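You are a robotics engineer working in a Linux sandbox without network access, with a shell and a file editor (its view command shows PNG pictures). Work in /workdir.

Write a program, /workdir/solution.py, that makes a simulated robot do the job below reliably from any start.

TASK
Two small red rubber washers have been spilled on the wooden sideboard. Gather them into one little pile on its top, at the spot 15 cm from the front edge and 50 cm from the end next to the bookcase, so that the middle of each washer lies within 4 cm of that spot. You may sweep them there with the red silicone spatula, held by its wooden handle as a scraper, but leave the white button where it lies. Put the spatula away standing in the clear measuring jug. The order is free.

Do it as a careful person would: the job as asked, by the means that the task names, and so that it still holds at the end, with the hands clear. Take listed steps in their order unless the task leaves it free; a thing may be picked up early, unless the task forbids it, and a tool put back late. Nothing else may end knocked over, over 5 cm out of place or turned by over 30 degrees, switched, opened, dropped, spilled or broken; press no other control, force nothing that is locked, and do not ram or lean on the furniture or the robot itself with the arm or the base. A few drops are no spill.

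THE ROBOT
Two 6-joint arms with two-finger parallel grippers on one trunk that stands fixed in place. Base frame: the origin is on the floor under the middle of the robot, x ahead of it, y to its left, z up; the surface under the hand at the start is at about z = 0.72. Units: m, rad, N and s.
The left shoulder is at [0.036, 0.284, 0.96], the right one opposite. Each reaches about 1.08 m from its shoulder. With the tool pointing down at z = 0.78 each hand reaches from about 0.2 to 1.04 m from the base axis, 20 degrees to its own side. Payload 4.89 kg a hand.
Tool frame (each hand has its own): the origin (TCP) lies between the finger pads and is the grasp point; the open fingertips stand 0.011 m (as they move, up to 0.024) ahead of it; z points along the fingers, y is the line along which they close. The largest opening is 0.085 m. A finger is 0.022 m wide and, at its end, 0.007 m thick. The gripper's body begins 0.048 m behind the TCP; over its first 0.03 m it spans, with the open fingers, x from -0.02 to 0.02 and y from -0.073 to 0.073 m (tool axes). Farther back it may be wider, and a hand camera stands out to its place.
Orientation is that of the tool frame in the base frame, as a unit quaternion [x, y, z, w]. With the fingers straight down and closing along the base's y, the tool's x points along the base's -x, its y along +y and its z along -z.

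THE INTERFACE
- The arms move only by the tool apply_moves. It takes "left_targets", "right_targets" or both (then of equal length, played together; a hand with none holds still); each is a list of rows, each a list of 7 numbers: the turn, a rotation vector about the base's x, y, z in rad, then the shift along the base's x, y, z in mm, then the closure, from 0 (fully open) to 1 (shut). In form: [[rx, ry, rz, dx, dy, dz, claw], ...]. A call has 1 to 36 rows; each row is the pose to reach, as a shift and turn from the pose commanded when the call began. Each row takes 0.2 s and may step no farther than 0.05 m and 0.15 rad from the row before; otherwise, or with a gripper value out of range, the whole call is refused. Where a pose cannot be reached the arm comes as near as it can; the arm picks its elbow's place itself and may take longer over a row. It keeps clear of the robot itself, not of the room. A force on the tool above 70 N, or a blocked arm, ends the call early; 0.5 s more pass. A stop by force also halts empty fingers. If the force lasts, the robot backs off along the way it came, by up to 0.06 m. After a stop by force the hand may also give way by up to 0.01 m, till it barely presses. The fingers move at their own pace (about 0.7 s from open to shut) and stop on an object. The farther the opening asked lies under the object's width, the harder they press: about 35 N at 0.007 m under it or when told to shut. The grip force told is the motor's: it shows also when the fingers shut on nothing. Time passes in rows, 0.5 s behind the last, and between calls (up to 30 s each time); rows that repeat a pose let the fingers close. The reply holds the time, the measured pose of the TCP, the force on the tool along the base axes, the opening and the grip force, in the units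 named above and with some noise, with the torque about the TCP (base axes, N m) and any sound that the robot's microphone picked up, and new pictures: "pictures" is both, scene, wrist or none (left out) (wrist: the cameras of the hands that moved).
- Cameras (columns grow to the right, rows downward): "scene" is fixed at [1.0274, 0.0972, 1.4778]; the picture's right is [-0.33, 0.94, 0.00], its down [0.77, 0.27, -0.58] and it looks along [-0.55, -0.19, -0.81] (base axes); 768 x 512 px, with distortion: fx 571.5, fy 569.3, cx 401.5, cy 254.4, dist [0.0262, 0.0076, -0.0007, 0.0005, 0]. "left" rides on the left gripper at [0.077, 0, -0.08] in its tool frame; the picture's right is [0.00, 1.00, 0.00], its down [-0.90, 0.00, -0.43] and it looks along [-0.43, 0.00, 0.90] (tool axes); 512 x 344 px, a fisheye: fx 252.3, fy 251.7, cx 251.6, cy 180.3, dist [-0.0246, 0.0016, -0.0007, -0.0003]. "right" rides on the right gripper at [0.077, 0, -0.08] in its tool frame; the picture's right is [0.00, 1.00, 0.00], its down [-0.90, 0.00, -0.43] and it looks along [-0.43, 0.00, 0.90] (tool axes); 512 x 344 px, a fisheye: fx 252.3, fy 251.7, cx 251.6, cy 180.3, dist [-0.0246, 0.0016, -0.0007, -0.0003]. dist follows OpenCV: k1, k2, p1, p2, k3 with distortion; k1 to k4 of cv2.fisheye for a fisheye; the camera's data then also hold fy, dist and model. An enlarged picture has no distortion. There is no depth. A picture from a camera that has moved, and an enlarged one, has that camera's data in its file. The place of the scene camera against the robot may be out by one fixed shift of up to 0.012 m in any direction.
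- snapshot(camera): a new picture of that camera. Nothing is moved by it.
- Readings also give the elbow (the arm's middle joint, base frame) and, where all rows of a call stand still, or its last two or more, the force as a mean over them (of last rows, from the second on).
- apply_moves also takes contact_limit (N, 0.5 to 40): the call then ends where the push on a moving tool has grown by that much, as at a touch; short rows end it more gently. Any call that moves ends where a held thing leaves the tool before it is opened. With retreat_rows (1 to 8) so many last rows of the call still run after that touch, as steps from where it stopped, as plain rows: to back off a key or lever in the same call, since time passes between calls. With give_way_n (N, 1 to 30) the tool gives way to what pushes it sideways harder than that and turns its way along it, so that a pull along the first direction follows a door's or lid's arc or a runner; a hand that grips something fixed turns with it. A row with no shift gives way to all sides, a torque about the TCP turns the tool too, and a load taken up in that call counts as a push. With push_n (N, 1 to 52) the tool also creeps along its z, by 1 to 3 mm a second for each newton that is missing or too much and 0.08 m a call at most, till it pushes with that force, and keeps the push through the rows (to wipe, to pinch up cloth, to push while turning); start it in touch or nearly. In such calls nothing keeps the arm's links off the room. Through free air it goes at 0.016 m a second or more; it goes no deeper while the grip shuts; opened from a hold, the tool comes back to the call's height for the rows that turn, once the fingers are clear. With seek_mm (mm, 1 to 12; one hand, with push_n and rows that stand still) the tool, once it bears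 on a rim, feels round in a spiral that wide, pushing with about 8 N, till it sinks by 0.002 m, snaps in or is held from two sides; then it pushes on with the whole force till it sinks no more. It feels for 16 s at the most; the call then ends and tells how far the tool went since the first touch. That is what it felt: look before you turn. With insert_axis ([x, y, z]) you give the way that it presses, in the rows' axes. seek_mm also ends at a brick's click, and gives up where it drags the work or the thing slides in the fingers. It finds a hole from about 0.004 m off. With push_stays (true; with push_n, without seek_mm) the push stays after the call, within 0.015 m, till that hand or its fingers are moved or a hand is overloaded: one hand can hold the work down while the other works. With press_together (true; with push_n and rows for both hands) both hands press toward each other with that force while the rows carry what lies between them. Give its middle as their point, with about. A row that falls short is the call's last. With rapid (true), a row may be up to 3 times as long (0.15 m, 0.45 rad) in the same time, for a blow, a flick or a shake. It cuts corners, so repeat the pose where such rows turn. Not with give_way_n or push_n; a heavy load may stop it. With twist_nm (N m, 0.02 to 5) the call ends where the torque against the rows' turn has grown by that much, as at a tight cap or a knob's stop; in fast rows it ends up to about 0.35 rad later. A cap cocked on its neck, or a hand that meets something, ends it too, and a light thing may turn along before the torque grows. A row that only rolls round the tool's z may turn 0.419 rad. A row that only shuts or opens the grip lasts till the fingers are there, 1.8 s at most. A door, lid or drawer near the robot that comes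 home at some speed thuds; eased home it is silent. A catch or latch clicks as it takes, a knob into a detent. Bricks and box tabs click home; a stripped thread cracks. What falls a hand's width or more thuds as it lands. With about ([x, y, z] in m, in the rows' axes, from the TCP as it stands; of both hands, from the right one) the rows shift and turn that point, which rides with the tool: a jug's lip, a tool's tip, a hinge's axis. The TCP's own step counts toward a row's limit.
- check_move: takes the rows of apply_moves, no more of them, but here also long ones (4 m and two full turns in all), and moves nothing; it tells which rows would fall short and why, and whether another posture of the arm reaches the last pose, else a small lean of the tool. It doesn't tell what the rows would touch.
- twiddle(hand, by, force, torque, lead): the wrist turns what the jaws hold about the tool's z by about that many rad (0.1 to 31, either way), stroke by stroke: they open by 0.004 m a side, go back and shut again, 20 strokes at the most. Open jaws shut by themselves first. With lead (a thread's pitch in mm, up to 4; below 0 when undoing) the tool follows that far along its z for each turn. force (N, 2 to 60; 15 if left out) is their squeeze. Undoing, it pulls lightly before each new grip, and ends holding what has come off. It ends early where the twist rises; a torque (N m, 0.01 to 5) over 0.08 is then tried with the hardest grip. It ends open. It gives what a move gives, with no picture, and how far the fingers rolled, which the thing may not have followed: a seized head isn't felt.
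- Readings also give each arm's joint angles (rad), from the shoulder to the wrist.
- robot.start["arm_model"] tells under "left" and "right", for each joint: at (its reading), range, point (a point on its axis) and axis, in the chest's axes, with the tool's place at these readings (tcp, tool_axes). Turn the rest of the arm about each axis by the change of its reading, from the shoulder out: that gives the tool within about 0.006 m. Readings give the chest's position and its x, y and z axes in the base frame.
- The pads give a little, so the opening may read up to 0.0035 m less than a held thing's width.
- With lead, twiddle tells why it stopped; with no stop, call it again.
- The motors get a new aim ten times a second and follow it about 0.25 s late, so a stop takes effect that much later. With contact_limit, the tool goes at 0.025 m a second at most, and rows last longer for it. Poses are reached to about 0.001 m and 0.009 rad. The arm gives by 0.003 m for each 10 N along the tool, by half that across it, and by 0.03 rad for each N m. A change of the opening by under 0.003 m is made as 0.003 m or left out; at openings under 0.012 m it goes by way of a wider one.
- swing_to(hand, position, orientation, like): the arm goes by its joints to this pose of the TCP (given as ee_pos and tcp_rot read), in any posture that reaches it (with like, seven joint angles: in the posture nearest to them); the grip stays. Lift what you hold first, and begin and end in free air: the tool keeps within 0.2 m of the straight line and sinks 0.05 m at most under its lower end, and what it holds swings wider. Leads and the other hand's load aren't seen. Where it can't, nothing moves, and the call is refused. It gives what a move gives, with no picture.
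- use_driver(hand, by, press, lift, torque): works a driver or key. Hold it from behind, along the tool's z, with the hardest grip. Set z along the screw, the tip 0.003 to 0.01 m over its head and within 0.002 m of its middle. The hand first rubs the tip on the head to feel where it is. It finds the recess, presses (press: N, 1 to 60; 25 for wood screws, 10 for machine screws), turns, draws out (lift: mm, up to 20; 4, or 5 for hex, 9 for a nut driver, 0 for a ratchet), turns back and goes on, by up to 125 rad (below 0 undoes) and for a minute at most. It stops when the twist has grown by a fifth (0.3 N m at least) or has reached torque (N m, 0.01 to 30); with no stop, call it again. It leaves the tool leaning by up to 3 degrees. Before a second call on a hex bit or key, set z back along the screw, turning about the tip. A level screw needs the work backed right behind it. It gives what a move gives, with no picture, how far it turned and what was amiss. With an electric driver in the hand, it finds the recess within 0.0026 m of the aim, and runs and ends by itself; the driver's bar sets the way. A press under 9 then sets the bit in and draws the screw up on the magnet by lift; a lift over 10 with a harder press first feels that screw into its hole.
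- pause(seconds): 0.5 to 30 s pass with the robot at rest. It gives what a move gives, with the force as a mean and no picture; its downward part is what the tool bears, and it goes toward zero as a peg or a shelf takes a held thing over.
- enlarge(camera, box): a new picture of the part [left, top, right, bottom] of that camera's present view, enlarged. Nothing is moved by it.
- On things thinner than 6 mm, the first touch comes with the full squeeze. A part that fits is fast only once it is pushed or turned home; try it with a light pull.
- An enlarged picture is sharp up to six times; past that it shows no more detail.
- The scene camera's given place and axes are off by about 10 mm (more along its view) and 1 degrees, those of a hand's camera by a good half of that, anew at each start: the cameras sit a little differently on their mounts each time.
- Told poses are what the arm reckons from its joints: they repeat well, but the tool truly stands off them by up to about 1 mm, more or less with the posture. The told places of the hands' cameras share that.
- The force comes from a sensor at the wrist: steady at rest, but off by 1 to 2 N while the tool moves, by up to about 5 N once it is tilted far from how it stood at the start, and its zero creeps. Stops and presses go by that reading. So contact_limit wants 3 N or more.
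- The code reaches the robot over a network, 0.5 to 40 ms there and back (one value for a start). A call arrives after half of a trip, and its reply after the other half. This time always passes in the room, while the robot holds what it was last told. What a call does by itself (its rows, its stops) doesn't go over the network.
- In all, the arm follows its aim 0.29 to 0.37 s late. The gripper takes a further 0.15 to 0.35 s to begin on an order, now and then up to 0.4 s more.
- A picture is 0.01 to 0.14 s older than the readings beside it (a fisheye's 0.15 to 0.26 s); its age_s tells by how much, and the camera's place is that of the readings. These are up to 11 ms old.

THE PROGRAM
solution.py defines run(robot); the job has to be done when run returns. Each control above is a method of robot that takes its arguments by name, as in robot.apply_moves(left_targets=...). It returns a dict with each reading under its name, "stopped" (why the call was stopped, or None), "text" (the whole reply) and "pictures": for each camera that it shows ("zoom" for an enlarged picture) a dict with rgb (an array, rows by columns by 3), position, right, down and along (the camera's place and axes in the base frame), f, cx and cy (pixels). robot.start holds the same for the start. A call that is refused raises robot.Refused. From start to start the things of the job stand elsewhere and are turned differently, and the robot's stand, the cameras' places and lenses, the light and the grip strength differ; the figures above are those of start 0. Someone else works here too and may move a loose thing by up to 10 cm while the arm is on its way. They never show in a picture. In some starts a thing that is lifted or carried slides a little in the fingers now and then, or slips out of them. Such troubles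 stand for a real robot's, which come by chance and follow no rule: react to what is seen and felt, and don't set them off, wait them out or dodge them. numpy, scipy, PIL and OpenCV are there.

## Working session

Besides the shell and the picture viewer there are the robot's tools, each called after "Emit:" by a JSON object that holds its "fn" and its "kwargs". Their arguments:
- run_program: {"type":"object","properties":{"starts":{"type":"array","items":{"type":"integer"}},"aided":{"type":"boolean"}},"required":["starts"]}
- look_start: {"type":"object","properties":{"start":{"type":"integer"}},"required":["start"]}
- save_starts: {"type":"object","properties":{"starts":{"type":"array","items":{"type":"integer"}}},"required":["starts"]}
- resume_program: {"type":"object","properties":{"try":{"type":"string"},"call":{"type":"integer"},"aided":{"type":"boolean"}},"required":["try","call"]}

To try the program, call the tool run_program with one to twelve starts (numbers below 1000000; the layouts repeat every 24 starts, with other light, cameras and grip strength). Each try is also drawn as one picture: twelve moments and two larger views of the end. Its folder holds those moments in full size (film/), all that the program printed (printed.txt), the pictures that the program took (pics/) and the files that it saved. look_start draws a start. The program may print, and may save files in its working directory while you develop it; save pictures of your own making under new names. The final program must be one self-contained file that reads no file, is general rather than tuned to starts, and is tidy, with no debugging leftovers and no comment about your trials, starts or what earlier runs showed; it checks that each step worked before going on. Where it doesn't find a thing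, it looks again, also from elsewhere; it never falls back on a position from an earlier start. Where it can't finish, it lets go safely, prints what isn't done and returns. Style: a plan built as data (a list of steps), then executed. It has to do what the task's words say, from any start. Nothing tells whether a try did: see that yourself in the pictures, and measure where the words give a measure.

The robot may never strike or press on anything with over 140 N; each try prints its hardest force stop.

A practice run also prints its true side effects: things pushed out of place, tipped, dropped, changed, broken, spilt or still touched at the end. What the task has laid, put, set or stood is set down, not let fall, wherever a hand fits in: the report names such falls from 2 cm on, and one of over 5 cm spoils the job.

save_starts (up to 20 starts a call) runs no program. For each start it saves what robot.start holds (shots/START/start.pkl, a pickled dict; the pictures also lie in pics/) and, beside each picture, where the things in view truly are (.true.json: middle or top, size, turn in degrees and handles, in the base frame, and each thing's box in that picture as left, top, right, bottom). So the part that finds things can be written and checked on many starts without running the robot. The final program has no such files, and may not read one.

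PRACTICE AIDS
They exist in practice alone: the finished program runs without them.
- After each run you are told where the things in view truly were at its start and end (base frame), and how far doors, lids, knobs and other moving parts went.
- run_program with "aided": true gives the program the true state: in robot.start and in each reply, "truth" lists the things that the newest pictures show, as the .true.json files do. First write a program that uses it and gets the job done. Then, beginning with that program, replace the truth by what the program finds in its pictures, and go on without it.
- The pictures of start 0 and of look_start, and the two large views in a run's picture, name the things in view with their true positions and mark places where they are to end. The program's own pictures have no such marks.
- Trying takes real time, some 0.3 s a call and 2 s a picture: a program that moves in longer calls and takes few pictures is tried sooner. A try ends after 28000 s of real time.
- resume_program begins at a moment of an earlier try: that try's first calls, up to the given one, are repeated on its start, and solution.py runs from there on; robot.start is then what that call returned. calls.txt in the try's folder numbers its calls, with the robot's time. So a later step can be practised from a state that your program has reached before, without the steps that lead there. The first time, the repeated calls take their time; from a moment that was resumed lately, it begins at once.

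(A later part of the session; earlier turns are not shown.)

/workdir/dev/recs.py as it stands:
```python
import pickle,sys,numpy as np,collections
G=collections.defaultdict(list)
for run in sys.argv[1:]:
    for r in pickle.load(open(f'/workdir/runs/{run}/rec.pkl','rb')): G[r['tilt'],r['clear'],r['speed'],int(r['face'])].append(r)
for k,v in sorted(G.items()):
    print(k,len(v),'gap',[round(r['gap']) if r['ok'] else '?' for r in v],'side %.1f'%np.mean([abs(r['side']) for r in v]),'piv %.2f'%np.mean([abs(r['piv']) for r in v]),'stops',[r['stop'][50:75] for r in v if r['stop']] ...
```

Emit:
{"fn": "run_program", "kwargs": {"starts": [53,27,44], "aided": true}}

```text
start 53: the program ran to its end; ended at 148 s after 82 calls; force stops 0; side effects: bowl scraper is still touched; picture: runs/024_start53/film.png
truly, at the start (base frame, m): tap washer middle [0.358, -0.393, 0.722], turned 2.0 degrees; teak sideboard top top [0.936, -0.016, 0.72], turned -135.0 degrees; tap washer middle [0.568, -0.187, 0.722], turned 105.0 degrees; silicone spatula middle [0.773, -0.107, 0.726], turned 113.0 degrees; water jug top [0.906, 0.023, 0.724], turned 106.0 degrees; metronome rod middle [0.451, -0.409, 0.855], turned to 0.0 degrees (shut -32.0, open 32.0); metronome middle [0.495, -0.453, 0.825], turned -135.0 degrees; metronome catch middle [0.445, -0.403, 0.782], slid to 0.0 (shut 0.0, open 0.04); metronome key middle [0.441, -0.506, 0.75], turned to 0.0 degrees (shut 0.0, open 360.0); coat button middle [0.625, -0.436, 0.722], turned 45.0 degrees; measuring jug middle [0.902, 0.037, 0.792], turned 106.0 degrees; top teak sideboard drawer middle [0.516, -0.341, 0.597], slid to 0.0 (shut 0.0, open 0.338)
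truly, at the end (base frame, m): tap washer middle [0.358, -0.393, 0.722], turned 2.0 degrees; teak sideboard top top [0.936, -0.016, 0.72], turned -135.0 degrees; tap washer middle [0.88, -0.08, 0.722], turned 111.0 degrees; silicone spatula middle [0.706, -0.153, 0.802], turned 25.0 degrees; water jug top [0.906, 0.023, 0.724], turned 106.0 degrees; coat button middle [0.625, -0.436, 0.722], turned 45.0 degrees; metronome rod middle [0.451, -0.409, 0.855], turned to 0.0 degrees (shut -32.0, open 32.0); metronome catch middle [0.445, -0.403, 0.782], slid to 0.0 (shut 0.0, open 0.04); metronome middle [0.495, -0.453, 0.825], turned -135.0 degrees; top teak sideboard drawer middle [0.516, -0.341, 0.597], slid to 0.0 (shut 0.0, open 0.338); measuring jug middle [0.902, 0.037, 0.792], turned 106.0 degrees; metronome key middle [0.441, -0.506, 0.75], turned to 0.0 degrees (shut 0.0, open 360.0)
truly, parts that move: metronome rod turns from -32 (shut) to 32 (open) degrees: 0 at the start, 0 to 0 on the way, 0 at the end; metronome catch slides from 0 (shut) to 40 (open) mm: 0 at the start, 0 to 0 on the way, 0 at the end; metronome key turns from 0 (shut) to 360 (open) degrees: 0 at the start, 0 to 0 on the way, 0 at the end; top teak sideboard drawer slides from 0 (shut) to 338 (open) mm: 0 at the start, 0 to 0 on the way, 0 at the end; record player tone arm turns from 0 (shut) to 44 (open) degrees: 0 at the start, 0 to 0 on the way, 0 at the end; right teak sideboard door turns from 0 (shut) to 108 (open) degrees: 0 at the start, 0 to 0 on the way, 0 at the end; middle teak sideboard drawer slides from 0 (shut) to 338 (open) mm: 0 at the start, 0 to 0 on the way, 0 at the end
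Not done: the washers lie at the spot
Not done: the spatula stands in the jug
Not done: the hands are clear

start 27: the program ran to its end; ended at 127 s after 67 calls; force stops 0; side effects: bowl scraper is still touched; picture: runs/024_start27/film.png
truly, at the start (base frame, m): tap washer middle [0.364, -0.415, 0.722], turned -102.0 degrees; teak sideboard top top [0.971, 0.019, 0.72], turned -135.0 degrees; tap washer middle [0.626, -0.173, 0.722], turned -67.0 degrees; silicone spatula middle [0.737, -0.072, 0.726], turned 133.0 degrees; water jug top [1.051, 0.141, 0.724], turned -151.0 degrees; metronome rod middle [0.486, -0.373, 0.855], turned to 0.0 degrees (shut -32.0, open 32.0); metronome middle [0.53, -0.417, 0.825], turned -135.0 degrees; coat button middle [0.667, -0.393, 0.722], turned 45.0 degrees; metronome catch middle [0.481, -0.368, 0.782], slid to 0.0 (shut 0.0, open 0.04); top teak sideboard drawer middle [0.551, -0.306, 0.597], slid to 0.0 (shut 0.0, open 0.338)
truly, at the end (base frame, m): tap washer middle [0.364, -0.415, 0.722], turned -102.0 degrees; teak sideboard top top [0.971, 0.019, 0.72], turned -135.0 degrees; tap washer middle [0.863, -0.069, 0.722], turned -67.0 degrees; silicone spatula middle [0.727, -0.131, 0.804], turned 26.0 degrees; water jug top [1.051, 0.141, 0.724], turned -151.0 degrees; coat button middle [0.667, -0.393, 0.722], turned 45.0 degrees; metronome rod middle [0.486, -0.373, 0.855], turned to 0.0 degrees (shut -32.0, open 32.0); metronome catch middle [0.481, -0.368, 0.782], slid to 0.0 (shut 0.0, open 0.04); metronome middle [0.53, -0.417, 0.825], turned -135.0 degrees; top teak sideboard drawer middle [0.551, -0.306, 0.597], slid to 0.0 (shut 0.0, open 0.338); metronome key middle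 [0.476, -0.471, 0.75], turned to 0.0 degrees (shut 0.0, open 360.0); book middle [0.338, -0.687, 1.216], turned -135.0 degrees
truly, parts that move: metronome rod turns from -32 (shut) to 32 (open) degrees: 0 at the start, 0 to 0 on the way, 0 at the end; metronome catch slides from 0 (shut) to 40 (open) mm: 0 at the start, 0 to 0 on the way, 0 at the end; top teak sideboard drawer slides from 0 (shut) to 338 (open) mm: 0 at the start, 0 to 0 on the way, 0 at the end; record player tone arm turns from 0 (shut) to 44 (open) degrees: 0 at the start, 0 to 0 on the way, 0 at the end; right teak sideboard door turns from 0 (shut) to 108 (open) degrees: 0 at the start, 0 to 0 on the way, 0 at the end; middle teak sideboard drawer slides from 0 (shut) to 338 (open) mm: 0 at the start, 0 to 0 on the way, 0 at the end; metronome key turns from 0 (shut) to 360 (open) degrees: 0 at the start, 0 to 0 on the way, 0 at the end
Not done: the washers lie at the spot
Not done: the spatula stands in the jug
Not done: the hands are clear

start 44: the program ran to its end; ended at 133 s after 67 calls; force stops 0; side effects: bowl scraper is still touched; picture: runs/024_start44/film.png
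truly, at the start (base frame, m): tap washer middle [0.505, -0.274, 0.722], turned -40.0 degrees; teak sideboard top top [0.971, 0.019, 0.72], turned -135.0 degrees; tap washer middle [0.683, -0.085, 0.722], turned -67.0 degrees; silicone spatula middle [0.782, -0.201, 0.726], turned -131.0 degrees; water jug top [1.049, 0.21, 0.724], turned 154.0 degrees; metronome rod middle [0.486, -0.373, 0.855], turned to 0.0 degrees (shut -32.0, open 32.0); metronome middle [0.53, -0.417, 0.825], turned -135.0 degrees; metronome catch middle [0.481, -0.368, 0.782], slid to 0.0 (shut 0.0, open 0.04); coat button middle [0.651, -0.41, 0.722], turned 45.0 degrees; top teak sideboard drawer middle [0.551, -0.306, 0.597], slid to 0.0 (shut 0.0, open 0.338)
truly, at the end (base frame, m): teak sideboard top top [0.971, 0.019, 0.72], turned -135.0 degrees; tap washer middle [0.822, -0.1, 0.722], turned -71.0 degrees; silicone spatula middle [0.701, -0.19, 0.849], turned 38.0 degrees; water jug top [1.049, 0.21, 0.724], turned 154.0 degrees; metronome rod middle [0.486, -0.373, 0.855], turned to 0.0 degrees (shut -32.0, open 32.0); metronome middle [0.53, -0.417, 0.825], turned -135.0 degrees; metronome catch middle [0.481, -0.368, 0.782], slid to 0.0 (shut 0.0, open 0.04); coat button middle [0.651, -0.41, 0.722], turned 45.0 degrees; metronome key middle [0.476, -0.471, 0.75], turned to 0.0 degrees (shut 0.0, open 360.0); top teak sideboard drawer middle [0.551, -0.306, 0.597], slid to 0.0 (shut 0.0, open 0.338); book middle [0.338, -0.687, 1.216], turned -135.0 degrees
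truly, parts that move: metronome rod turns from -32 (shut) to 32 (open) degrees: 0 at the start, 0 to 0 on the way, 0 at the end; metronome catch slides from 0 (shut) to 40 (open) mm: 0 at the start, 0 to 0 on the way, 0 at the end; top teak sideboard drawer slides from 0 (shut) to 338 (open) mm: 0 at the start, 0 to 0 on the way, 0 at the end; record player tone arm turns from 0 (shut) to 44 (open) degrees: 0 at the start, 0 to 0 on the way, 0 at the end; metronome key turns from 0 (shut) to 360 (open) degrees: 0 at the start, 0 to 0 on the way, 0 at the end; middle teak sideboard drawer slides from 0 (shut) to 338 (open) mm: 0 at the start, 0 to 0 on the way, 0 at the end; right teak sideboard door turns from 0 (shut) to 108 (open) degrees: 0 at the start, 0 to 0 on the way, 0 at the end
Not done: the washers lie at the spot
Not done: the spatula stands in the jug
Not done: the hands are clear
```

```bash
cd /workdir; ls runs | tail -20; OMP_NUM_THREADS=1 python dev/recs.py 024_start53 024_start27 024_start44 2>&1 | tail -40; for s in 53 27 44; do echo == $s; cat runs/024_start$s/printed.txt | tail -15; done
```

```text
021_start44
021_start47
022_start27
022_start43
022_start44
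023_start53
023_start54
023_start55
023_start56
023_start57
023_start58
023_start59
023_start60
023_start61
023_start62
023_start63
023_start64
024_start27
024_start44
024_start53
(38, 'h', 25, 1) 2 gap [14, 62] side 0.3 piv 0.21 stops []
(38, 'z', 25, 1) 2 gap [14, 14] side 0.2 piv 0.14 stops []
(50, 'h', 25, 1) 6 gap [15, 14, 18, 27, 14, -13] side 1.4 piv 0.44 stops []
(50, 'z', 25, 1) 6 gap [15, 15, -7, 14, 13, 22] side 1.9 piv 0.53 stops []
(62, 'h', 25, 1) 2 gap [60, 23] side 3.7 piv 0.32 stops []
(62, 'z', 25, 1) 2 gap [63, 23] side 4.4 piv 0.16 stops []
== 53
Not done: the washers lie at the spot
Not done: the spatula stands in the jug
Not done: the hands are clear
== 27
Not done: the washers lie at the spot
Not done: the spatula stands in the jug
Not done: the hands are clear
== 44
Not done: the washers lie at the spot
Not done: the spatula stands in the jug
Not done: the hands are clear
```

```bash
cd /workdir; wc -l src/*; cat src/p6_sweep.py
```

```text
  287 src/p1_geometry.py
  485 src/p2_vision.py
  249 src/p3_motion.py
  181 src/p4_looking.py
  174 src/p5_spatula.py
  173 src/p6_sweep.py
  118 src/p7_plan.py
 1667 total
# ---------------------------------------------------------------------------- sweeping

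# The blade skims slowly just over the top, nearly upright: tilted or fast, it flicks the rubber away.
# A stroke's style is the blade's tilt, the face that pushes, and how far behind the washer it comes down.
Style = namedtuple('Style', 'tilt face behind cost')
STYLES = [Style(np.radians(tilt), face, behind, tilt_cost + face_cost + behind_cost)
          for tilt, tilt_cost in ((4, 0), (10, 0.12), (0, 0.16), (-8, 0.3))
          for face, face_cost in ((1, 0), (-1, 0.08))
          for behind, behind_cost in ((0.028, 0), (0.021, 0.05))]
SKIM, BLADE_HOVER, BLADE_TO_WASHER, WASHERS_APART = 0.0008, 0.022, 0.014, 0.026
LONGEST_STROKE, LONGEST_PUSH, PUSH_STEP = 0.1, 0.065, 0.0025

Stroke = namedtuple('Stroke', 'cost style blade target')
Stroke.__doc__ = """A straight stroke: the blade's pose at its start, and where the washer is to go."""


def best_stroke(job, name, washer, target):
    """The best stroke from here to the target that the arm can make, or None."""
    hand, room, way = job.left, job.room, unit(level(target - washer))
    tilt, face, behind, cost = np.array(STYLES).T[..., None, None]
    part = np.linspace(0, 1, 4)[:, None]
    tips = level((1 - part) * (washer - behind * way) + part * (target - BLADE_TO_WASHER * way)) + TOP_Z * UP
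    blades = pose_of(tips, face * way, np.sin(tilt) * way - np.cos(tilt) * UP)
    tools = shifted((blades @ np.linalg.inv(hand.hold))[:, :, None], np.array([0.001, BLADE_HOVER])[:, None] * UP)
    cost = (cost.ravel() + 0.1 * np.array([job.stalls[style.tilt, style.face] for style in STYLES])
            + (0.04 + gap(washer, target)) * (1 + room.exposure(blades).mean(1))
            + 0.1 * hand.arm.toil(hand.pose, tools[:, 0, 1]))
    cost[~hand.arm.reaches(tools).all((1, 2)) | (room.board.inset(tips[:, 0]) < 0.002)] = np.inf
    for index in np.argsort(cost)[:np.isfinite(cost).sum()]:
        if hand.room_left(tools[index, 0], (name,)).min() > 0 and hand.room_left(tools[index, 1:], (0, 1)).min() > 0:
            return Stroke(cost[index], STYLES[index], blades[index, 0], target)
    return None


def strokes_along(job, name, washer, target):
    """The strokes that take a washer straight to the target, or None."""
    line = np.linspace(washer, target, 30)
    if any(distance.min() < min(distance[0], WASHER_RADIUS + 0.008) - 1e-4 for obstacle, distance
           in job.room.distances(line).items() if obstacle in ('jug', 'metronome', 'button')):
        return None
    stops = np.linspace(washer, target, int(np.ceil(gap(washer, target) / LONGEST_STROKE)) + 1)
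    strokes = list(itertools.takewhile(bool, (best_stroke(job, name, *part) for part in zip(stops, stops[1:]))))
    return strokes if len(strokes) == len(stops) - 1 else None


def pushed_along(other, washer, targets):
    """Where the other washer ends when this one is swept straight to each target."""
    way = unit(level(targets - washer))
    ahead = np.sum((other - washer) * way, -1)
    aside = np.abs(np.cross(way, other - washer)[..., 2])
    front = gap(targets, washer) + np.sqrt(np.maximum(WASHERS_APART ** 2 - aside ** 2, 0))
    caught = (ahead > -0.03) & (aside < BLADE_HALF_WIDTH + 0.008)
    return other + np.where(caught, np.maximum(front - ahead, 0), 0)[..., None] * way


def plan_stroke(job, name):
    """The first stroke on the best way to the pile: straight, or round one corner."""
    room, washer = job.room, job.room.washers[name]
    spot, other = level(room.spot) + washer[2] * UP, room.washers.get(1 - name, washer + 1)
    radius, angle = grid((0.005, 0.01, 0.015, 0.02), np.radians(np.arange(0, 360, 30)))
    goals = spot + radius[:, None] * heading(angle)
    corners = top_cells(room.board, 0.02, WASHER_HEIGHT / 2).reshape(-1, 3)
    out, back = gap(corners, washer), gap(corners, spot)
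    corners = corners[(room.board.inset(corners) > 0.045) & (out > 0.025) & (back > 0.04)
                      & (out + back < gap(washer, spot) + 0.3)]

    def ways_from(start, count):
        """The best goals from this place, each with how untidy it leaves the pile."""
        moved = pushed_along(other, start, goals)
        partner = moved if gap(other, spot) < 0.06 else goals + WASHERS_APART * unit(level(other - spot))
        untidy = (gap(goals, spot) ** 2 + gap(partner, spot) ** 2) / 0.004 + 3 * gap(moved, other)
        untidy[gap(goals, start) < 0.006] = np.inf
        return [(untidy[index], goals[index]) for index in np.argsort(untidy)[:count]]

    ways = [(untidy, [washer, goal]) for untidy, goal in ways_from(washer, 12)]
    ways += [(untidy + 0.2 + 3 * gap(pushed_along(other, washer, corner), other), [washer, corner, goal])
             for corner in corners for untidy, goal in ways_from(corner, 2)]
    bounds = [extra + sum(0.04 * np.ceil(length / LONGEST_STROKE) + length for length in gap(way[1:], way[:-1]))
              for extra, way in ways]
    best, first, tries = np.inf, None, 0
    for index in np.argsort(bounds):
        if bounds[index] > best or tries > 15:
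            break
        extra, way = ways[index]
        legs = list(itertools.takewhile(bool, (strokes_along(job, name, *leg) for leg in zip(way, way[1:]))))
        cost = extra + sum(stroke.cost for leg in legs for stroke in leg)
        if len(legs) == len(way) - 1 and cost < best:
            best, first = cost, legs[0][0]._replace(target=way[1])
        tries += first is not None
    if first is None:
        raise Setback('no way was found to sweep a washer to the spot')
    return first


def set_blade_down(hand, blade):
    """Feel for the top, which also tells how far the spatula stands out of the fingers."""
    tools = shifted(blade @ np.linalg.inv(hand.hold), np.array([0.006, -0.015])[:, None] * UP)
    touched = hand.move(tools, (0.004, 0.001), limit=3)
    height = hand.tip[2] - TOP_Z
    hand.hold = shifted(hand.hold, height * hand.hold[:3, 2])
    if not touched or height > 0.012:
        raise Setback('the blade did not find the top where it should be')


def next_push(job, name, stroke, way):
    """The blade's shifts for a push on toward the target, and the washer's shift; None if it can't go on.

    A washer that has drifted toward a corner of the blade is first brought back to its middle.
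    """
    hand, washer = job.left, job.room.washers[name]
    offset, remaining = level(washer - hand.tip), level(stroke.target - washer)
    ahead, aside = offset @ way - BLADE_TO_WASHER, offset - (offset @ way) * way
    if (not -0.008 < ahead < 0.03 or np.linalg.norm(aside) > 0.02
            or remaining @ way < max(0.9 * np.linalg.norm(remaining), 0.005)
            or (hand.pose @ hand.hold)[:3, 2] @ stroke.blade[:3, 2] < np.cos(0.06)):
        return None
    advance = remaining / np.ceil(np.linalg.norm(remaining) / LONGEST_PUSH)
    back = min(ahead - 0.004, 0) * way
    centred = [back, back + aside, ahead * way + aside + advance], [0 * way, ahead * way + advance]
    for shifts in centred[int(np.linalg.norm(aside) < 0.005):]:
        tools = shifted(hand.pose, np.linspace(shifts[-2], shifts[-1], 5) + 0.002 * UP)
        if hand.room_left(tools, (0, 1)).min() > -0.005:
            return np.array(shifts), advance
    return None


def strays(job):
    """The washers that are still to be swept, the nearest to the spot first."""
    room = job.room
    allowed = 0.027 if job.rounds[sweep] < 10 else SPOT_RADIUS - 0.008
    away = {name: gap(place, room.spot) for name, place in room.washers.items() if name not in room.missing}
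    return sorted((name for name in away if away[name] > allowed), key=away.get)


def gathered(job):
    room = job.room
    return not room.missing & {0, 1} and all(gap(place, room.spot) < SPOT_RADIUS - 0.004
                                             for place in room.washers.values())


def sweep(job):
    """Set the blade down behind a washer, and push for as long as the washer is seen in front of it."""
    hand, room, name = job.left, job.room, strays(job)[0]
    job.stalls[sweep] += 1
    if job.stalls[sweep] % 5 == 0:
        put_down(job)
        raise Setback('the strokes get nowhere, so the spatula is taken anew')
    stroke, start = plan_stroke(job, name), room.washers[name]
    way = unit(level(stroke.target - start))
    job.stalls[stroke.style.tilt, stroke.style.face] += 1
    hand.travel(shifted(stroke.blade @ np.linalg.inv(hand.hold), BLADE_HOVER * UP))
    job.look(hand)
    if gap(room.washers[name], start) > 0.007 or not hand.holds_as_scraper():
        return
    set_blade_down(hand, stroke.blade)
    lift, seen, jammed = SKIM * UP, {name}, False
    while name in seen and not jammed and (push := next_push(job, name, stroke, way)):
        before = room.washers[name]
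        jammed = hand.move(shifted(hand.pose, lift + push[0]), PUSH_STEP, limit=4)
        room.washers[name] = before + (0 if jammed else push[1])
        lift, seen = 0 * UP, job.look(hand)
        jammed |= gap(room.washers[name], before) < 0.003
    hand.move(shifted(hand.pose, np.array([0.002, BLADE_HOVER])[:, None] * UP - 0.008 * way), 0.012)
    if name not in seen:
        seen = job.look(hand)
    for _ in range(2):
        if name not in seen:
            seen = job.look_at(hand, room.washers[name])
    if gap(room.washers[name], start) > 0.3 * min(gap(start, stroke.target), LONGEST_STROKE):
        job.stalls.clear()
    job.expect(name, seen, 'a washer')
```

```bash
cd /workdir; cat src/p1_geometry.py src/p3_motion.py
```

```text
"""Sweep two washers into a pile on the sideboard and stand the spatula in the measuring jug.

The hand cameras survey the top and are calibrated on what lies there. The spatula is laid with
its handle over the front edge, taken by the left hand, and used in short guarded pushes with a
look after each. Then it is leaned into the jug. Units are m, rad and N. Places on the sideboard
are (u, v, h): from the end by the bookcase, from the front edge, and above the top.
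"""
import contextlib
import functools
import itertools
from collections import Counter, namedtuple

import cv2
import numpy as np
from scipy import ndimage
from scipy.optimize import least_squares
from scipy.sparse.csgraph import dijkstra
from scipy.spatial.distance import cdist
from scipy.spatial.transform import Rotation

UP = np.array([0.0, 0.0, 1.0])
HANDS = ('left', 'right')
CAMERAS = ('scene', *HANDS)

# The task and the room.
TOP_Z = 0.72
SPOT = (0.50, 0.15)
SPOT_RADIUS = 0.04
BOOKCASE_SIDE, BOOKCASE_FRONT = -0.07, 0.14
MOVED_AT_MOST = 0.15

# Shapes of the things. The spatula's frame has its origin at the middle of the blade's tip,
# x out of the blade's face and z from the handle toward the tip.
WASHER_RADIUS, WASHER_HEIGHT = 0.012, 0.004
SPATULA_LENGTH, SPATULA_THICKNESS = 0.266, 0.013
BLADE_LENGTH, BLADE_MIDDLE, BLADE_HALF_WIDTH, HANDLE_HALF_WIDTH = 0.104, 0.049, 0.027, 0.0085
JUG_HEIGHT, JUG_RIM_RADIUS, JUG_FOOT_RADIUS, JUG_FLOOR, JUG_WATER = 0.145, 0.0585, 0.045, 0.004, 0.054
METRONOME_HEIGHT, METRONOME_HALF_FOOT, METRONOME_HALF_TOP = 0.21, 0.0565, 0.018

# The middle of the finger pads in the tool frame, with the fingers nearly shut.
PAD_MIDDLE = np.array([0.0, 0.0, 0.005])
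FULL_OPENING, HANDLE_OPENING = 0.085, 0.046


class Setback(Exception):
    """A step did not work; the plan is taken up again from what is seen."""


# ---------------------------------------------------------------------------- geometry

def unit(vector):
    vector = np.asarray(vector, float)
    return vector / np.linalg.norm(vector, axis=-1, keepdims=True)


def heading(angle):
    """The level unit vector(s) at this angle from the base's x."""
    angle = np.asarray(angle, float)
    return np.stack([np.cos(angle), np.sin(angle), np.zeros_like(angle)], -1)


def azimuth(vector):
    return np.arctan2(vector[..., 1], vector[..., 0])


def level(vector):
    return np.asarray(vector, float) * [1, 1, 0]


def gap(a, b):
    """Distance between places as seen from above."""
    return np.linalg.norm(level(np.subtract(a, b)), axis=-1)


def pose_of(origin, x, z):
    """4x4 pose(s) with this origin and z, whose x is as near to the given one as it can be."""
    origin, x, z = np.broadcast_arrays(origin, x, unit(z))
    y = unit(np.cross(z, x))
    pose = np.zeros(z.shape[:-1] + (4, 4))
    pose[..., :3, :] = np.stack([np.cross(y, z), y, z, origin], -1)
    pose[..., 3, 3] = 1
    return pose


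def shifted(pose, shift):
    return pose_of(pose[..., :3, 3] + shift, pose[..., :3, 0], pose[..., :3, 2])


def carry(pose, points):
    """Points given in the pose's frame, in the frame that the pose is given in."""
    return points @ np.swapaxes(pose[..., :3, :3], -1, -2) + pose[..., None, :3, 3]


def turned(pose, angle):
    """The pose(s) turned about the vertical through their origin."""
    turn = pose_of(np.zeros(3), heading(angle), UP)[..., :3, :3] @ pose[..., :3, :3]
    return pose_of(pose[..., :3, 3], turn[..., 0], turn[..., 2])


def turn_between(a, b):
    trace = np.sum(a[..., :3, :3] * b[..., :3, :3], axis=(-1, -2))
    return np.arccos(np.clip((trace - 1) / 2, -1, 1))


def effort(a, b):
    """How far apart two poses are, with a radian counted as 0.12 m."""
    return np.linalg.norm(a[..., :3, 3] - b[..., :3, 3], axis=-1) + 0.12 * turn_between(a, b)


def grid(*axes):
    """All combinations of the axes' values, one flat array for each axis."""
    return [values.ravel() for values in np.meshgrid(*axes, indexing='ij')]


def box_distance(points, low, high):
    """Distance from an axis-parallel box; below zero inside it."""
    out = np.maximum(np.subtract(low, points), np.subtract(points, high))
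    return np.linalg.norm(np.maximum(out, 0), axis=-1) + np.minimum(out.max(-1), 0)


def column_distance(points, foot, radii, heights):
    """Distance from an upright round body with these radii at these two heights above its foot."""
    height = points[..., 2] - foot[2]
    aside = gap(points, foot) - np.interp(height, heights, radii)
    beyond = np.maximum(heights[0] - height, height - heights[1])
    return np.hypot(np.maximum(aside, 0), np.maximum(beyond, 0)) + np.minimum(np.maximum(aside, beyond), 0)


def cheapest_path(costs, is_free, likeness, patience=150):
    """The nodes after the first on a cheap way to the last one that has only free legs, or None.

    Legs are checked only when they are needed, and a blocked one makes those like it dearer.
    """
    is_free, costs = functools.cache(is_free), costs.copy()
    for _ in range(patience):
        totals, before = dijkstra(costs, indices=0, return_predecessors=True)
        if np.isinf(totals[-1]):
            break
        path = [len(costs) - 1]
        while path[0] != 0:
            path.insert(0, before[path[0]])
        blocked = next((leg for leg in zip(path, path[1:]) if not is_free(*leg)), None)
        if blocked is None:
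            return path[1:]
        costs += 0.2 * np.outer(*likeness[list(blocked)])
        costs[blocked] = np.inf
    return None


class Sideboard:
    """The top's frame: its front corner by the bookcase, and its depth."""

    def __init__(self, corner, backward, depth):
        self.corner, self.depth = np.asarray(corner, float), depth
        self.axes = np.array([np.cross(UP, backward), backward, UP])
        self.along, self.backward = self.axes[:2]

    def at(self, u, v, h=0.0):
        return self.corner + np.stack(np.broadcast_arrays(u, v, h), -1) @ self.axes

    def local(self, points):
        return (np.asarray(points) - self.corner) @ self.axes.T

    def inset(self, points):
        """How far inside the top's edges the points lie."""
        u, v, _ = np.moveaxis(self.local(points), -1, 0)
        return np.minimum(u, np.minimum(v, self.depth - v))


# ---------------------------------------------------------------------------- the robot's body

def fingertip(opening):
    """How far ahead of the TCP the fingertips stand at this opening."""
    return 0.0245 - 0.0135 * min(abs(opening) / FULL_OPENING, 1) ** 2.7


def gripper_balls(opening):
    """Balls (x, y, z, radius) in the tool frame that fill the gripper, its camera and the wrist."""
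    half = opening / 2
    finger = [(half + 0.004, fingertip(opening) - 0.012, 0.012), (half + 0.005, -0.006, 0.012),
              (half + 0.014, -0.026, 0.017), (0.6 * half + 0.034, -0.046, 0.018),
              (0.25 * half + 0.040, -0.068, 0.020)]
    balls = [(0, side * y, z, radius) for y, z, radius in finger for side in (-1, 1)]
    balls += [(0, 0, -0.075, 0.032), (0, 0, -0.110, 0.040), (0, 0, -0.155, 0.042),
              (0, 0, -0.200, 0.044), (0, 0, -0.245, 0.050), (0, 0, -0.270, 0.046),
              (0.052, 0, -0.110, 0.016), (0.084, 0, -0.094, 0.026)]
    return np.array(balls)


def spatula_balls():
    """Balls (x, y, z, radius) in the spatula's frame that fill it."""
    blade = [(0, y, -s, 0.007) for s in (0.009, 0.032, 0.055, 0.078) for y in (-0.021, 0, 0.021)]
    handle = [(0, 0, -s, 0.009) for s in np.linspace(0.1, SPATULA_LENGTH - 0.009, 9)]
    return np.array(blade + handle)


def placed(pose, balls):
    """Balls given in the pose's frame, in the frame that the pose is given in."""
    centres = carry(pose, balls[:, :3])
    return np.concatenate([centres, np.broadcast_to(balls[:, 3:], centres.shape[:-1] + (1,))], -1)


class Arm:
    """One arm's geometry, in the posture with the elbow up and the wrist behind the tool."""

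    UPPER, FORE, OFFSET, WRIST, HAND = 0.425, 0.392, 0.134, 0.100, 0.242
    REACH, ROLL = (0.16, 0.808), 2.99
    BEAM = ((-0.10, -0.56, 0.745), (0.165, 0.56, 0.80))

    def __init__(self, name, start):
        self.base = np.add(start['chest position'], start['arm_model'][name]['point'][0])
        self.offset = -self.OFFSET if name == 'left' else self.OFFSET

    def _axes(self, position, z):
        """The wrist's crossing point, the shoulder's axis and the middle wrist joint's axis."""
        cross = position - self.HAND * z
        radius = np.maximum(gap(cross, self.base), self.OFFSET)
        outward = heading(azimuth(cross - self.base) - np.arcsin(self.offset / radius))
        shoulder_axis = np.cross(UP, outward)
        return cross, shoulder_axis, unit(np.cross(z, shoulder_axis))

    def roll(self, pose):
        """The last joint's angle: zero with the camera toward the wrist."""
        z, x = pose[..., :3, 2], -pose[..., :3, 0]
        axis = self._axes(pose[..., :3, 3], z)[2]
        return np.arctan2(np.sum(np.cross(axis, x) * z, -1), np.sum(axis * x, -1))

    def _chain(self, pose):
        cross, shoulder_axis, axis = self._axes(pose[..., :3, 3], pose[..., :3, 2])
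        middle = cross - self.WRIST * axis
        return middle, middle - self.offset * shoulder_axis, shoulder_axis

    def reaches(self, pose):
        _, wrist, shoulder_axis = self._chain(pose)
        span = np.linalg.norm(wrist - self.base, axis=-1)
        ahead = np.sum(np.cross(wrist - self.base, shoulder_axis) * UP, -1)
        sideways = np.abs(np.sum(pose[..., :3, 2] * shoulder_axis, -1))
        return ((span > self.REACH[0]) & (span < self.REACH[1]) & (ahead > 0.1)
                & (np.abs(self.roll(pose)) < self.ROLL) & (sideways < 0.9))

    def balls(self, pose, opening):
        """Balls that fill the gripper and, after those, the arm from the wrist to the shoulder."""
        middle, wrist, shoulder_axis = self._chain(pose)
        span = np.linalg.norm(wrist - self.base, axis=-1, keepdims=True)
        toward = (wrist - self.base) / span
        along = np.minimum((self.UPPER ** 2 - self.FORE ** 2 + span ** 2) / (2 * span), self.UPPER)
        rise = np.sqrt(np.maximum(self.UPPER ** 2 - along ** 2, 0))
        elbow = self.base + along * toward + rise * np.cross(toward, shoulder_axis)
        aside = self.offset * shoulder_axis
        links = [(middle, 0.062), ((middle + wrist) / 2, 0.045), (wrist, 0.060)]
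        links += [(wrist + part * (elbow - wrist), 0.05) for part in np.linspace(0.17, 0.83, 5)]
        links += [(elbow, 0.075)]
        links += [(elbow + aside + part * (self.base - elbow), 0.07) for part in np.linspace(0, 1, 6)]
        arm = np.stack([np.concatenate([centre, np.full_like(span, radius)], -1)
                        for centre, radius in links], -2)
        return np.concatenate([placed(pose, gripper_balls(opening)), arm], -2)

    def toil(self, start, end):
        """The length of the way between poses, with its turning counted by the time that it takes."""
        turning = np.maximum(turn_between(start, end), np.abs(self.roll(end) - self.roll(start)) - 0.5)
        return np.linalg.norm(end[..., :3, 3] - start[..., :3, 3], axis=-1) + 0.3 * turning

    def between(self, start, end, parts, pivot):
        """Poses on a way that keeps the last joint in range. The pivot, a pose in the tool frame, goes straight."""
        def blend(first, last):
            return first + np.multiply.outer(parts, last - first)

        ends = np.stack([start, end])
        x, _, z, position = np.moveaxis(blend(*(ends @ pivot))[:, :3], -1, 0)
        if self.toil(start, end) > np.linalg.norm(end[:3, 3] - start[:3, 3]) + 0.1:
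            roll = np.unwrap([self.roll(ends), self.roll(ends @ pivot)], axis=0)[1]
            roll, axis = blend(*roll)[:, None], self._axes(position, unit(z))[2]
            x = -axis * np.cos(roll) - np.cross(unit(z), axis) * np.sin(roll)
        return pose_of(position, x, z) @ np.linalg.inv(pivot)

    def way(self, start, end, pivot, shift, turn):
        """That way after its start, in equal steps of at most this shift and turn."""
        poses = self.between(start, end, np.linspace(0, 1, 13), pivot)
        shifts = np.linalg.norm(np.diff(poses[:, :3, 3], axis=0), axis=1)
        count = np.ceil(max(12 * shifts.max() / shift, 12 * turn_between(poses[1:], poses[:-1]).max() / turn, 1))
        return self.between(start, end, np.arange(1, count + 1) / count, pivot)

    def parked(self):
        """High up in front of the shoulder, where the camera overlooks the room."""
        return pose_of(self.base + [0.35, self.offset, 0.42], [-1, 0, 0], -UP)


# ---------------------------------------------------------------------------- moving among the things

class Room:
    """What is known of the sideboard and of the things on it. The washers are named 0 and 1."""

    MARGINS = {'sideboard': 0.0, 'spatula': 0.002, 'button': 0.005, 0: 0.002, 1: 0.002}

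    def __init__(self):
        self.board = self.button = self.metronome = self.jug = self.jug_handle = self.spatula = None
        self.washers = {}
        self.missing = {0, 1, 'spatula', 'jug'}
        self.surveyed = self.stowed = False

    @property
    def spot(self):
        return self.board.at(*SPOT)

    def distances(self, points):
        """For each obstacle by name, how far the points are from it."""
        local, depth = self.board.local(points), self.board.depth
        found = {'trunk': box_distance(points, *Arm.BEAM), 'wall': depth + 0.005 - local[..., 1]}
        if not self.surveyed:
            found['unseen'] = box_distance(local, (-2, 0, -1), (2, depth, 0.24))
            return found
        found['sideboard'] = np.minimum(box_distance(local, (0, 0, -1), (2, depth, 0)),
                                        box_distance(local, (0, -0.04, -1), (2, 0, -0.07)))
        found['bookcase'] = box_distance(local, (-2, BOOKCASE_FRONT, -1), (BOOKCASE_SIDE, 2, 2))
        for name, place in [*self.washers.items(), ('button', self.button)]:
            if place is not None:
                found[name] = column_distance(points, place, (WASHER_RADIUS,) * 2, (-1, WASHER_HEIGHT / 2))
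        if self.metronome is not None:
            found['metronome'] = self._from_metronome(local - self.board.local(self.metronome))
        if self.jug is not None:
            found['jug'] = self._from_jug(points)
        if self.stowed:
            found['spatula'] = column_distance(points, self.jug, (0.05, 0.11), (JUG_HEIGHT, SPATULA_LENGTH))
        elif self.spatula is not None:
            inside = (points - self.spatula[:3, 3]) @ self.spatula[:3, :3]
            half = SPATULA_THICKNESS / 2
            found['spatula'] = np.minimum(*(
                box_distance(inside, (-half, -width, -length), (half, width, 0)) for width, length in
                ((BLADE_HALF_WIDTH, BLADE_LENGTH), (HANDLE_HALF_WIDTH, SPATULA_LENGTH))))
        return found

    @staticmethod
    def _from_metronome(local):
        """The tapered case, with the rod and its catch in front and the key at the side."""
        half = np.interp(local[..., 2], (0, METRONOME_HEIGHT), (METRONOME_HALF_FOOT, METRONOME_HALF_TOP))
        high = np.stack([half, half, np.full_like(half, METRONOME_HEIGHT)], -1)
        return np.min([box_distance(local, -high, high),
                       box_distance(local, (-0.015, -0.068, 0.05), (0.015, 0, 0.20)),
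                       box_distance(local, (-0.020, -0.087, 0.05), (0.020, 0, 0.075)),
                       box_distance(local, (-0.085, -0.015, 0.015), (0, 0.015, 0.045))], 0)

    def _from_jug(self, points):
        """The body with its spout and handle; a handle that wasn't made out may be on any side."""
        body = column_distance(points, self.jug, (JUG_FOOT_RADIUS, JUG_RIM_RADIUS + 0.002), (0, JUG_HEIGHT))
        if self.jug_handle is None:
            return np.minimum(body, column_distance(points, self.jug, (0.107, 0.107), (0.035, JUG_HEIGHT)))
        inside = (points - self.jug) @ pose_of(self.jug, heading(self.jug_handle), UP)[:3, :3]
        return np.min([body, box_distance(inside, (0, -0.014, 0.035), (0.107, 0.014, 0.135)),
                       box_distance(inside, (-0.072, -0.014, 0.12), (0, 0.014, JUG_HEIGHT))], 0)

    def clearances(self, balls, ignore=()):
        """The room that sets of balls leave beyond each obstacle's margin, along a new last axis."""
        return np.stack([(distance - balls[..., 3]).min(-1) - self.MARGINS.get(name, 0.012)
                         for name, distance in self.distances(balls[..., :3]).items()
                         if name not in ignore], -1)

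    def exposure(self, spatulas):
        """From 0 to about 1, how badly the spatula would land if it fell from these poses.

        It topples over a flat side, and needs a stretch of bare top there.
        """
        tip, axis = spatulas[..., :3, 3], spatulas[..., :3, 2]
        height = np.maximum(np.minimum(tip, tip - SPATULA_LENGTH * axis)[..., 2] - TOP_Z, 0)
        sides = heading(np.add.outer((-np.pi / 2, np.pi / 2), azimuth(spatulas[..., :3, 1])))
        stretch = 0.11 + 0.11 * np.abs(axis[..., 2]) + 0.3 * height
        harm = np.clip(0.25 - self.board.inset(tip + stretch[..., None] * sides) / 0.04, 0, 1)
        for place, radius, weight in ((self.metronome, 0.12, 1.0), (self.jug, 0.085, 0.4)):
            if place is not None:
                nearest = np.clip(np.sum((place - tip) * sides, -1, keepdims=True), 0.05, SPATULA_LENGTH)
                harm = np.maximum(harm, weight * np.clip((radius - gap(tip + nearest * sides, place)) / 0.03, 0, 1))
        chance = np.clip(0.5 - 5 * np.sum(sides * axis, -1), 0, 1)
        return np.sum(chance * harm, 0) + height


class Hand:
    """One arm with its gripper. While it holds the spatula, hold is the spatula's pose in the tool frame."""

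    def __init__(self, name, job):
        self.name, self.job, self.arm = name, job, Arm(name, job.readings)
        self.opening, self.hold = FULL_OPENING, None
        picture = job.readings['pictures'][name]
        self.camera = np.linalg.inv(self.pose) @ pose_of(picture['position'], picture['right'], picture['along'])

    def reading(self, name):
        return np.array(self.job.readings[f'{self.name}_{name}'])

    @property
    def pose(self):
        axes = Rotation.from_quat(self.reading('tcp_rot')).as_matrix()
        return pose_of(self.reading('ee_pos'), axes[:, 0], axes[:, 2])

    @property
    def tip(self):
        """Where the held spatula's tip is."""
        return (self.pose @ self.hold)[:3, 3]

    @property
    def pivot(self):
        """What goes straight in a move, in the tool frame: the scraper's tip, or else the TCP."""
        return self.hold if self.holds_as_scraper() else np.eye(4)

    @property
    def other(self):
        return next(hand for hand in self.job.hands if hand is not self)

    def balls(self, poses, **state):
        """Balls that fill the arm and its load at these poses; the state may give another opening or hold."""
        hold = state.get('hold', self.hold)
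        balls = self.arm.balls(poses, state.get('opening', self.reading('grip_width')))
        return balls if hold is None else np.concatenate([balls, placed(poses @ hold, spatula_balls())], -2)

    def clearances(self, poses, ignore=(), **state):
        """The room left to each obstacle and to the other, parked arm, along a new last axis."""
        balls, other = self.balls(poses, **state), self.other.arm.balls(self.other.arm.parked(), FULL_OPENING)
        apart = (cdist(balls[..., :3].reshape(-1, 3), other[:, :3]) - other[:, 3]).min(1)
        apart = (apart.reshape(balls.shape[:-1]) - balls[..., 3]).min(-1, keepdims=True)
        return np.concatenate([self.job.room.clearances(balls, ignore), apart - 0.03], -1)

    def room_left(self, poses, ignore=(), **state):
        """The least clearance at each pose; minus infinity where the pose is out of reach."""
        left = np.where(self.arm.reaches(poses), 0.0, -np.inf)
        within = np.isfinite(left)
        if within.any():
            left[within] = self.clearances(poses[within], ignore, **state).min(-1)
        return left

    def exposure(self, poses):
        return np.zeros(poses.shape[:-2]) if self.hold is None else self.job.room.exposure(poses @ self.hold)

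    def leg_costs(self, poses, **state):
        """For the leg between any two of these poses: how long it takes, and more where a load is exposed."""
        hold, toil = state.get('hold', self.hold), self.arm.toil(poses[:, None], poses)
        if hold is None:
            return 0.05 + toil
        loads = poses @ hold
        x, _, z, tip = np.moveaxis((loads[:, None] + loads)[..., :3, :] / 2, -1, 0)
        halfway = self.job.room.exposure(pose_of(tip, x + 0.01 * loads[:, :3, 1], z + 0.01 * loads[:, :3, 1]))
        ends = self.job.room.exposure(loads)
        return (0.05 + toil) * (1 + 3 * (ends[:, None] + 2 * halfway + ends))

    def route(self, start, end, ignore=(), **state):
        """Waypoints of a short way with room to spare, or None. A load is kept low and away from the edges."""
        board = self.job.room.board

        def round_about(pose):
            inward, (along, backward, _) = unit(level(self.arm.base - pose[:3, 3])), board.axes
            shifts = [up * (UP + share * inward) for up in (0.03, 0.08, 0.16, 0.26) for share in (0, 0.6)]
            shifts += [up * UP + 0.06 * side for up in (0, 0.16) for side in (along, -along, backward, -backward)]
            if self.holds_as_scraper():
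                to_middle = (0.235 - board.local((pose @ self.hold)[:3, 3])[1]) * backward
                shifts += [to_middle + side * along for side in (-0.08, 0, 0.08)]
            return shifted(pose, np.array([*shifts, 0.12 * inward, -0.08 * pose[:3, 2]]))

        def is_free(nodes, least, first, last):
            poses = self.arm.way(nodes[first], nodes[last], self.pivot, 0.012, 0.05)
            return (np.all(self.arm.reaches(poses) | (effort(poses, start) < 0.015))
                    and np.all(self.clearances(poses, ignore, **state) >= least))

        _, y, _, origin = (start @ self.pivot)[:3].T
        upright = pose_of(origin, np.cross(UP, y), -UP) @ np.linalg.inv(self.pivot)
        stops = [upright, *self.arm.between(start, end, (0, 0.5, 1), self.pivot)]
        stops = np.concatenate([[upright], *map(round_about, stops)])
        at_ends = self.clearances(np.stack([start, end]), ignore, **state).min(0) - 0.003
        for spare in (0.014, 0.004):
            least = np.minimum(at_ends, spare)
            free = self.arm.reaches(stops) & np.all(self.clearances(stops, ignore, **state) >= least, -1)
            nodes = np.concatenate([[start], stops[free], [end]])
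            path = cheapest_path(self.leg_costs(nodes, **state), functools.partial(is_free, nodes, least),
                                 np.exp(-effort(nodes[:, None], nodes) / 0.08))
            if path is not None:
                return nodes[path]
        return None

    def move(self, waypoints, step=0.04, limit=None):
        """Go straight from waypoint to waypoint; with a force limit, tell whether a touch ended it."""
        waypoints, rows = np.reshape(waypoints, (-1, 4, 4)), []
        for start, end, shift in zip([self.pose, *waypoints], waypoints, np.broadcast_to(step, len(waypoints))):
            rows += [*self.arm.way(start, end, self.pivot, shift, 0.13), end]
        rows = np.array(rows + rows[-1:])
        while len(rows):
            count = np.argmax(np.append(turn_between(rows[:36], self.pose) > 2.8, True))
            part, rows = rows[:count], rows[count:]
            turns = Rotation.from_matrix(part[:, :3, :3] @ self.pose[:3, :3].T).as_rotvec()
            shifts = 1000 * (part[:, :3, 3] - self.pose[:3, 3])
            stopped = self._play(np.hstack([turns, shifts]), **({'contact_limit': limit} if limit else {}))
            if self.hold is not None and not self.pinches():
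                self.hold = None
                self.job.room.missing.add('spatula')
                raise Setback('the spatula slipped out of the fingers')
            if stopped and limit:
                return True
            if stopped or effort(self.pose, part[-1]) > 0.012:
                raise Setback(f'the {self.name} arm did not get through: {stopped}')
        return False

    def travel(self, poses):
        """Travel to this pose, or to the first of these poses that a way leads to."""
        self.other.park()
        self._find_way(poses)

    def _find_way(self, poses):
        for pose in np.reshape(poses, (-1, 4, 4))[:8]:
            if effort(self.pose, pose) < 0.002:
                return
            waypoints = self.route(self.pose, pose)
            if waypoints is not None:
                self.move(waypoints)
                return
        raise Setback(f'there is no free way for the {self.name} arm')

    def park(self):
        if not self.is_parked():
            self._find_way(self.arm.parked())

    def is_parked(self):
        return effort(self.pose, self.arm.parked()) < 0.01

    def open_to(self, opening):
        if opening != self.opening:
            self.opening = opening
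            self._play(np.zeros((2, 6)))

    def pinches(self):
        """Whether the fingers stand as far apart as the handle is wide."""
        return abs(self.reading('grip_width') - 2 * HANDLE_HALF_WIDTH) < 0.007

    def holds_as_scraper(self):
        """Whether it has the handle near its end and nearly in line, with enough of it between the pads."""
        return (self.hold is not None and self.hold[2, 2] > np.cos(np.radians(37)) and self.hold[0, 0] > 0
                and 0.195 < held_length(self.hold) < SPATULA_LENGTH - 0.014)

    def _play(self, rows, **options):
        rows = np.column_stack([rows, np.full(len(rows), 1 - self.opening / FULL_OPENING)]).tolist()
        return self.job.call('apply_moves', **{f'{self.name}_targets': rows}, **options)['stopped']
```

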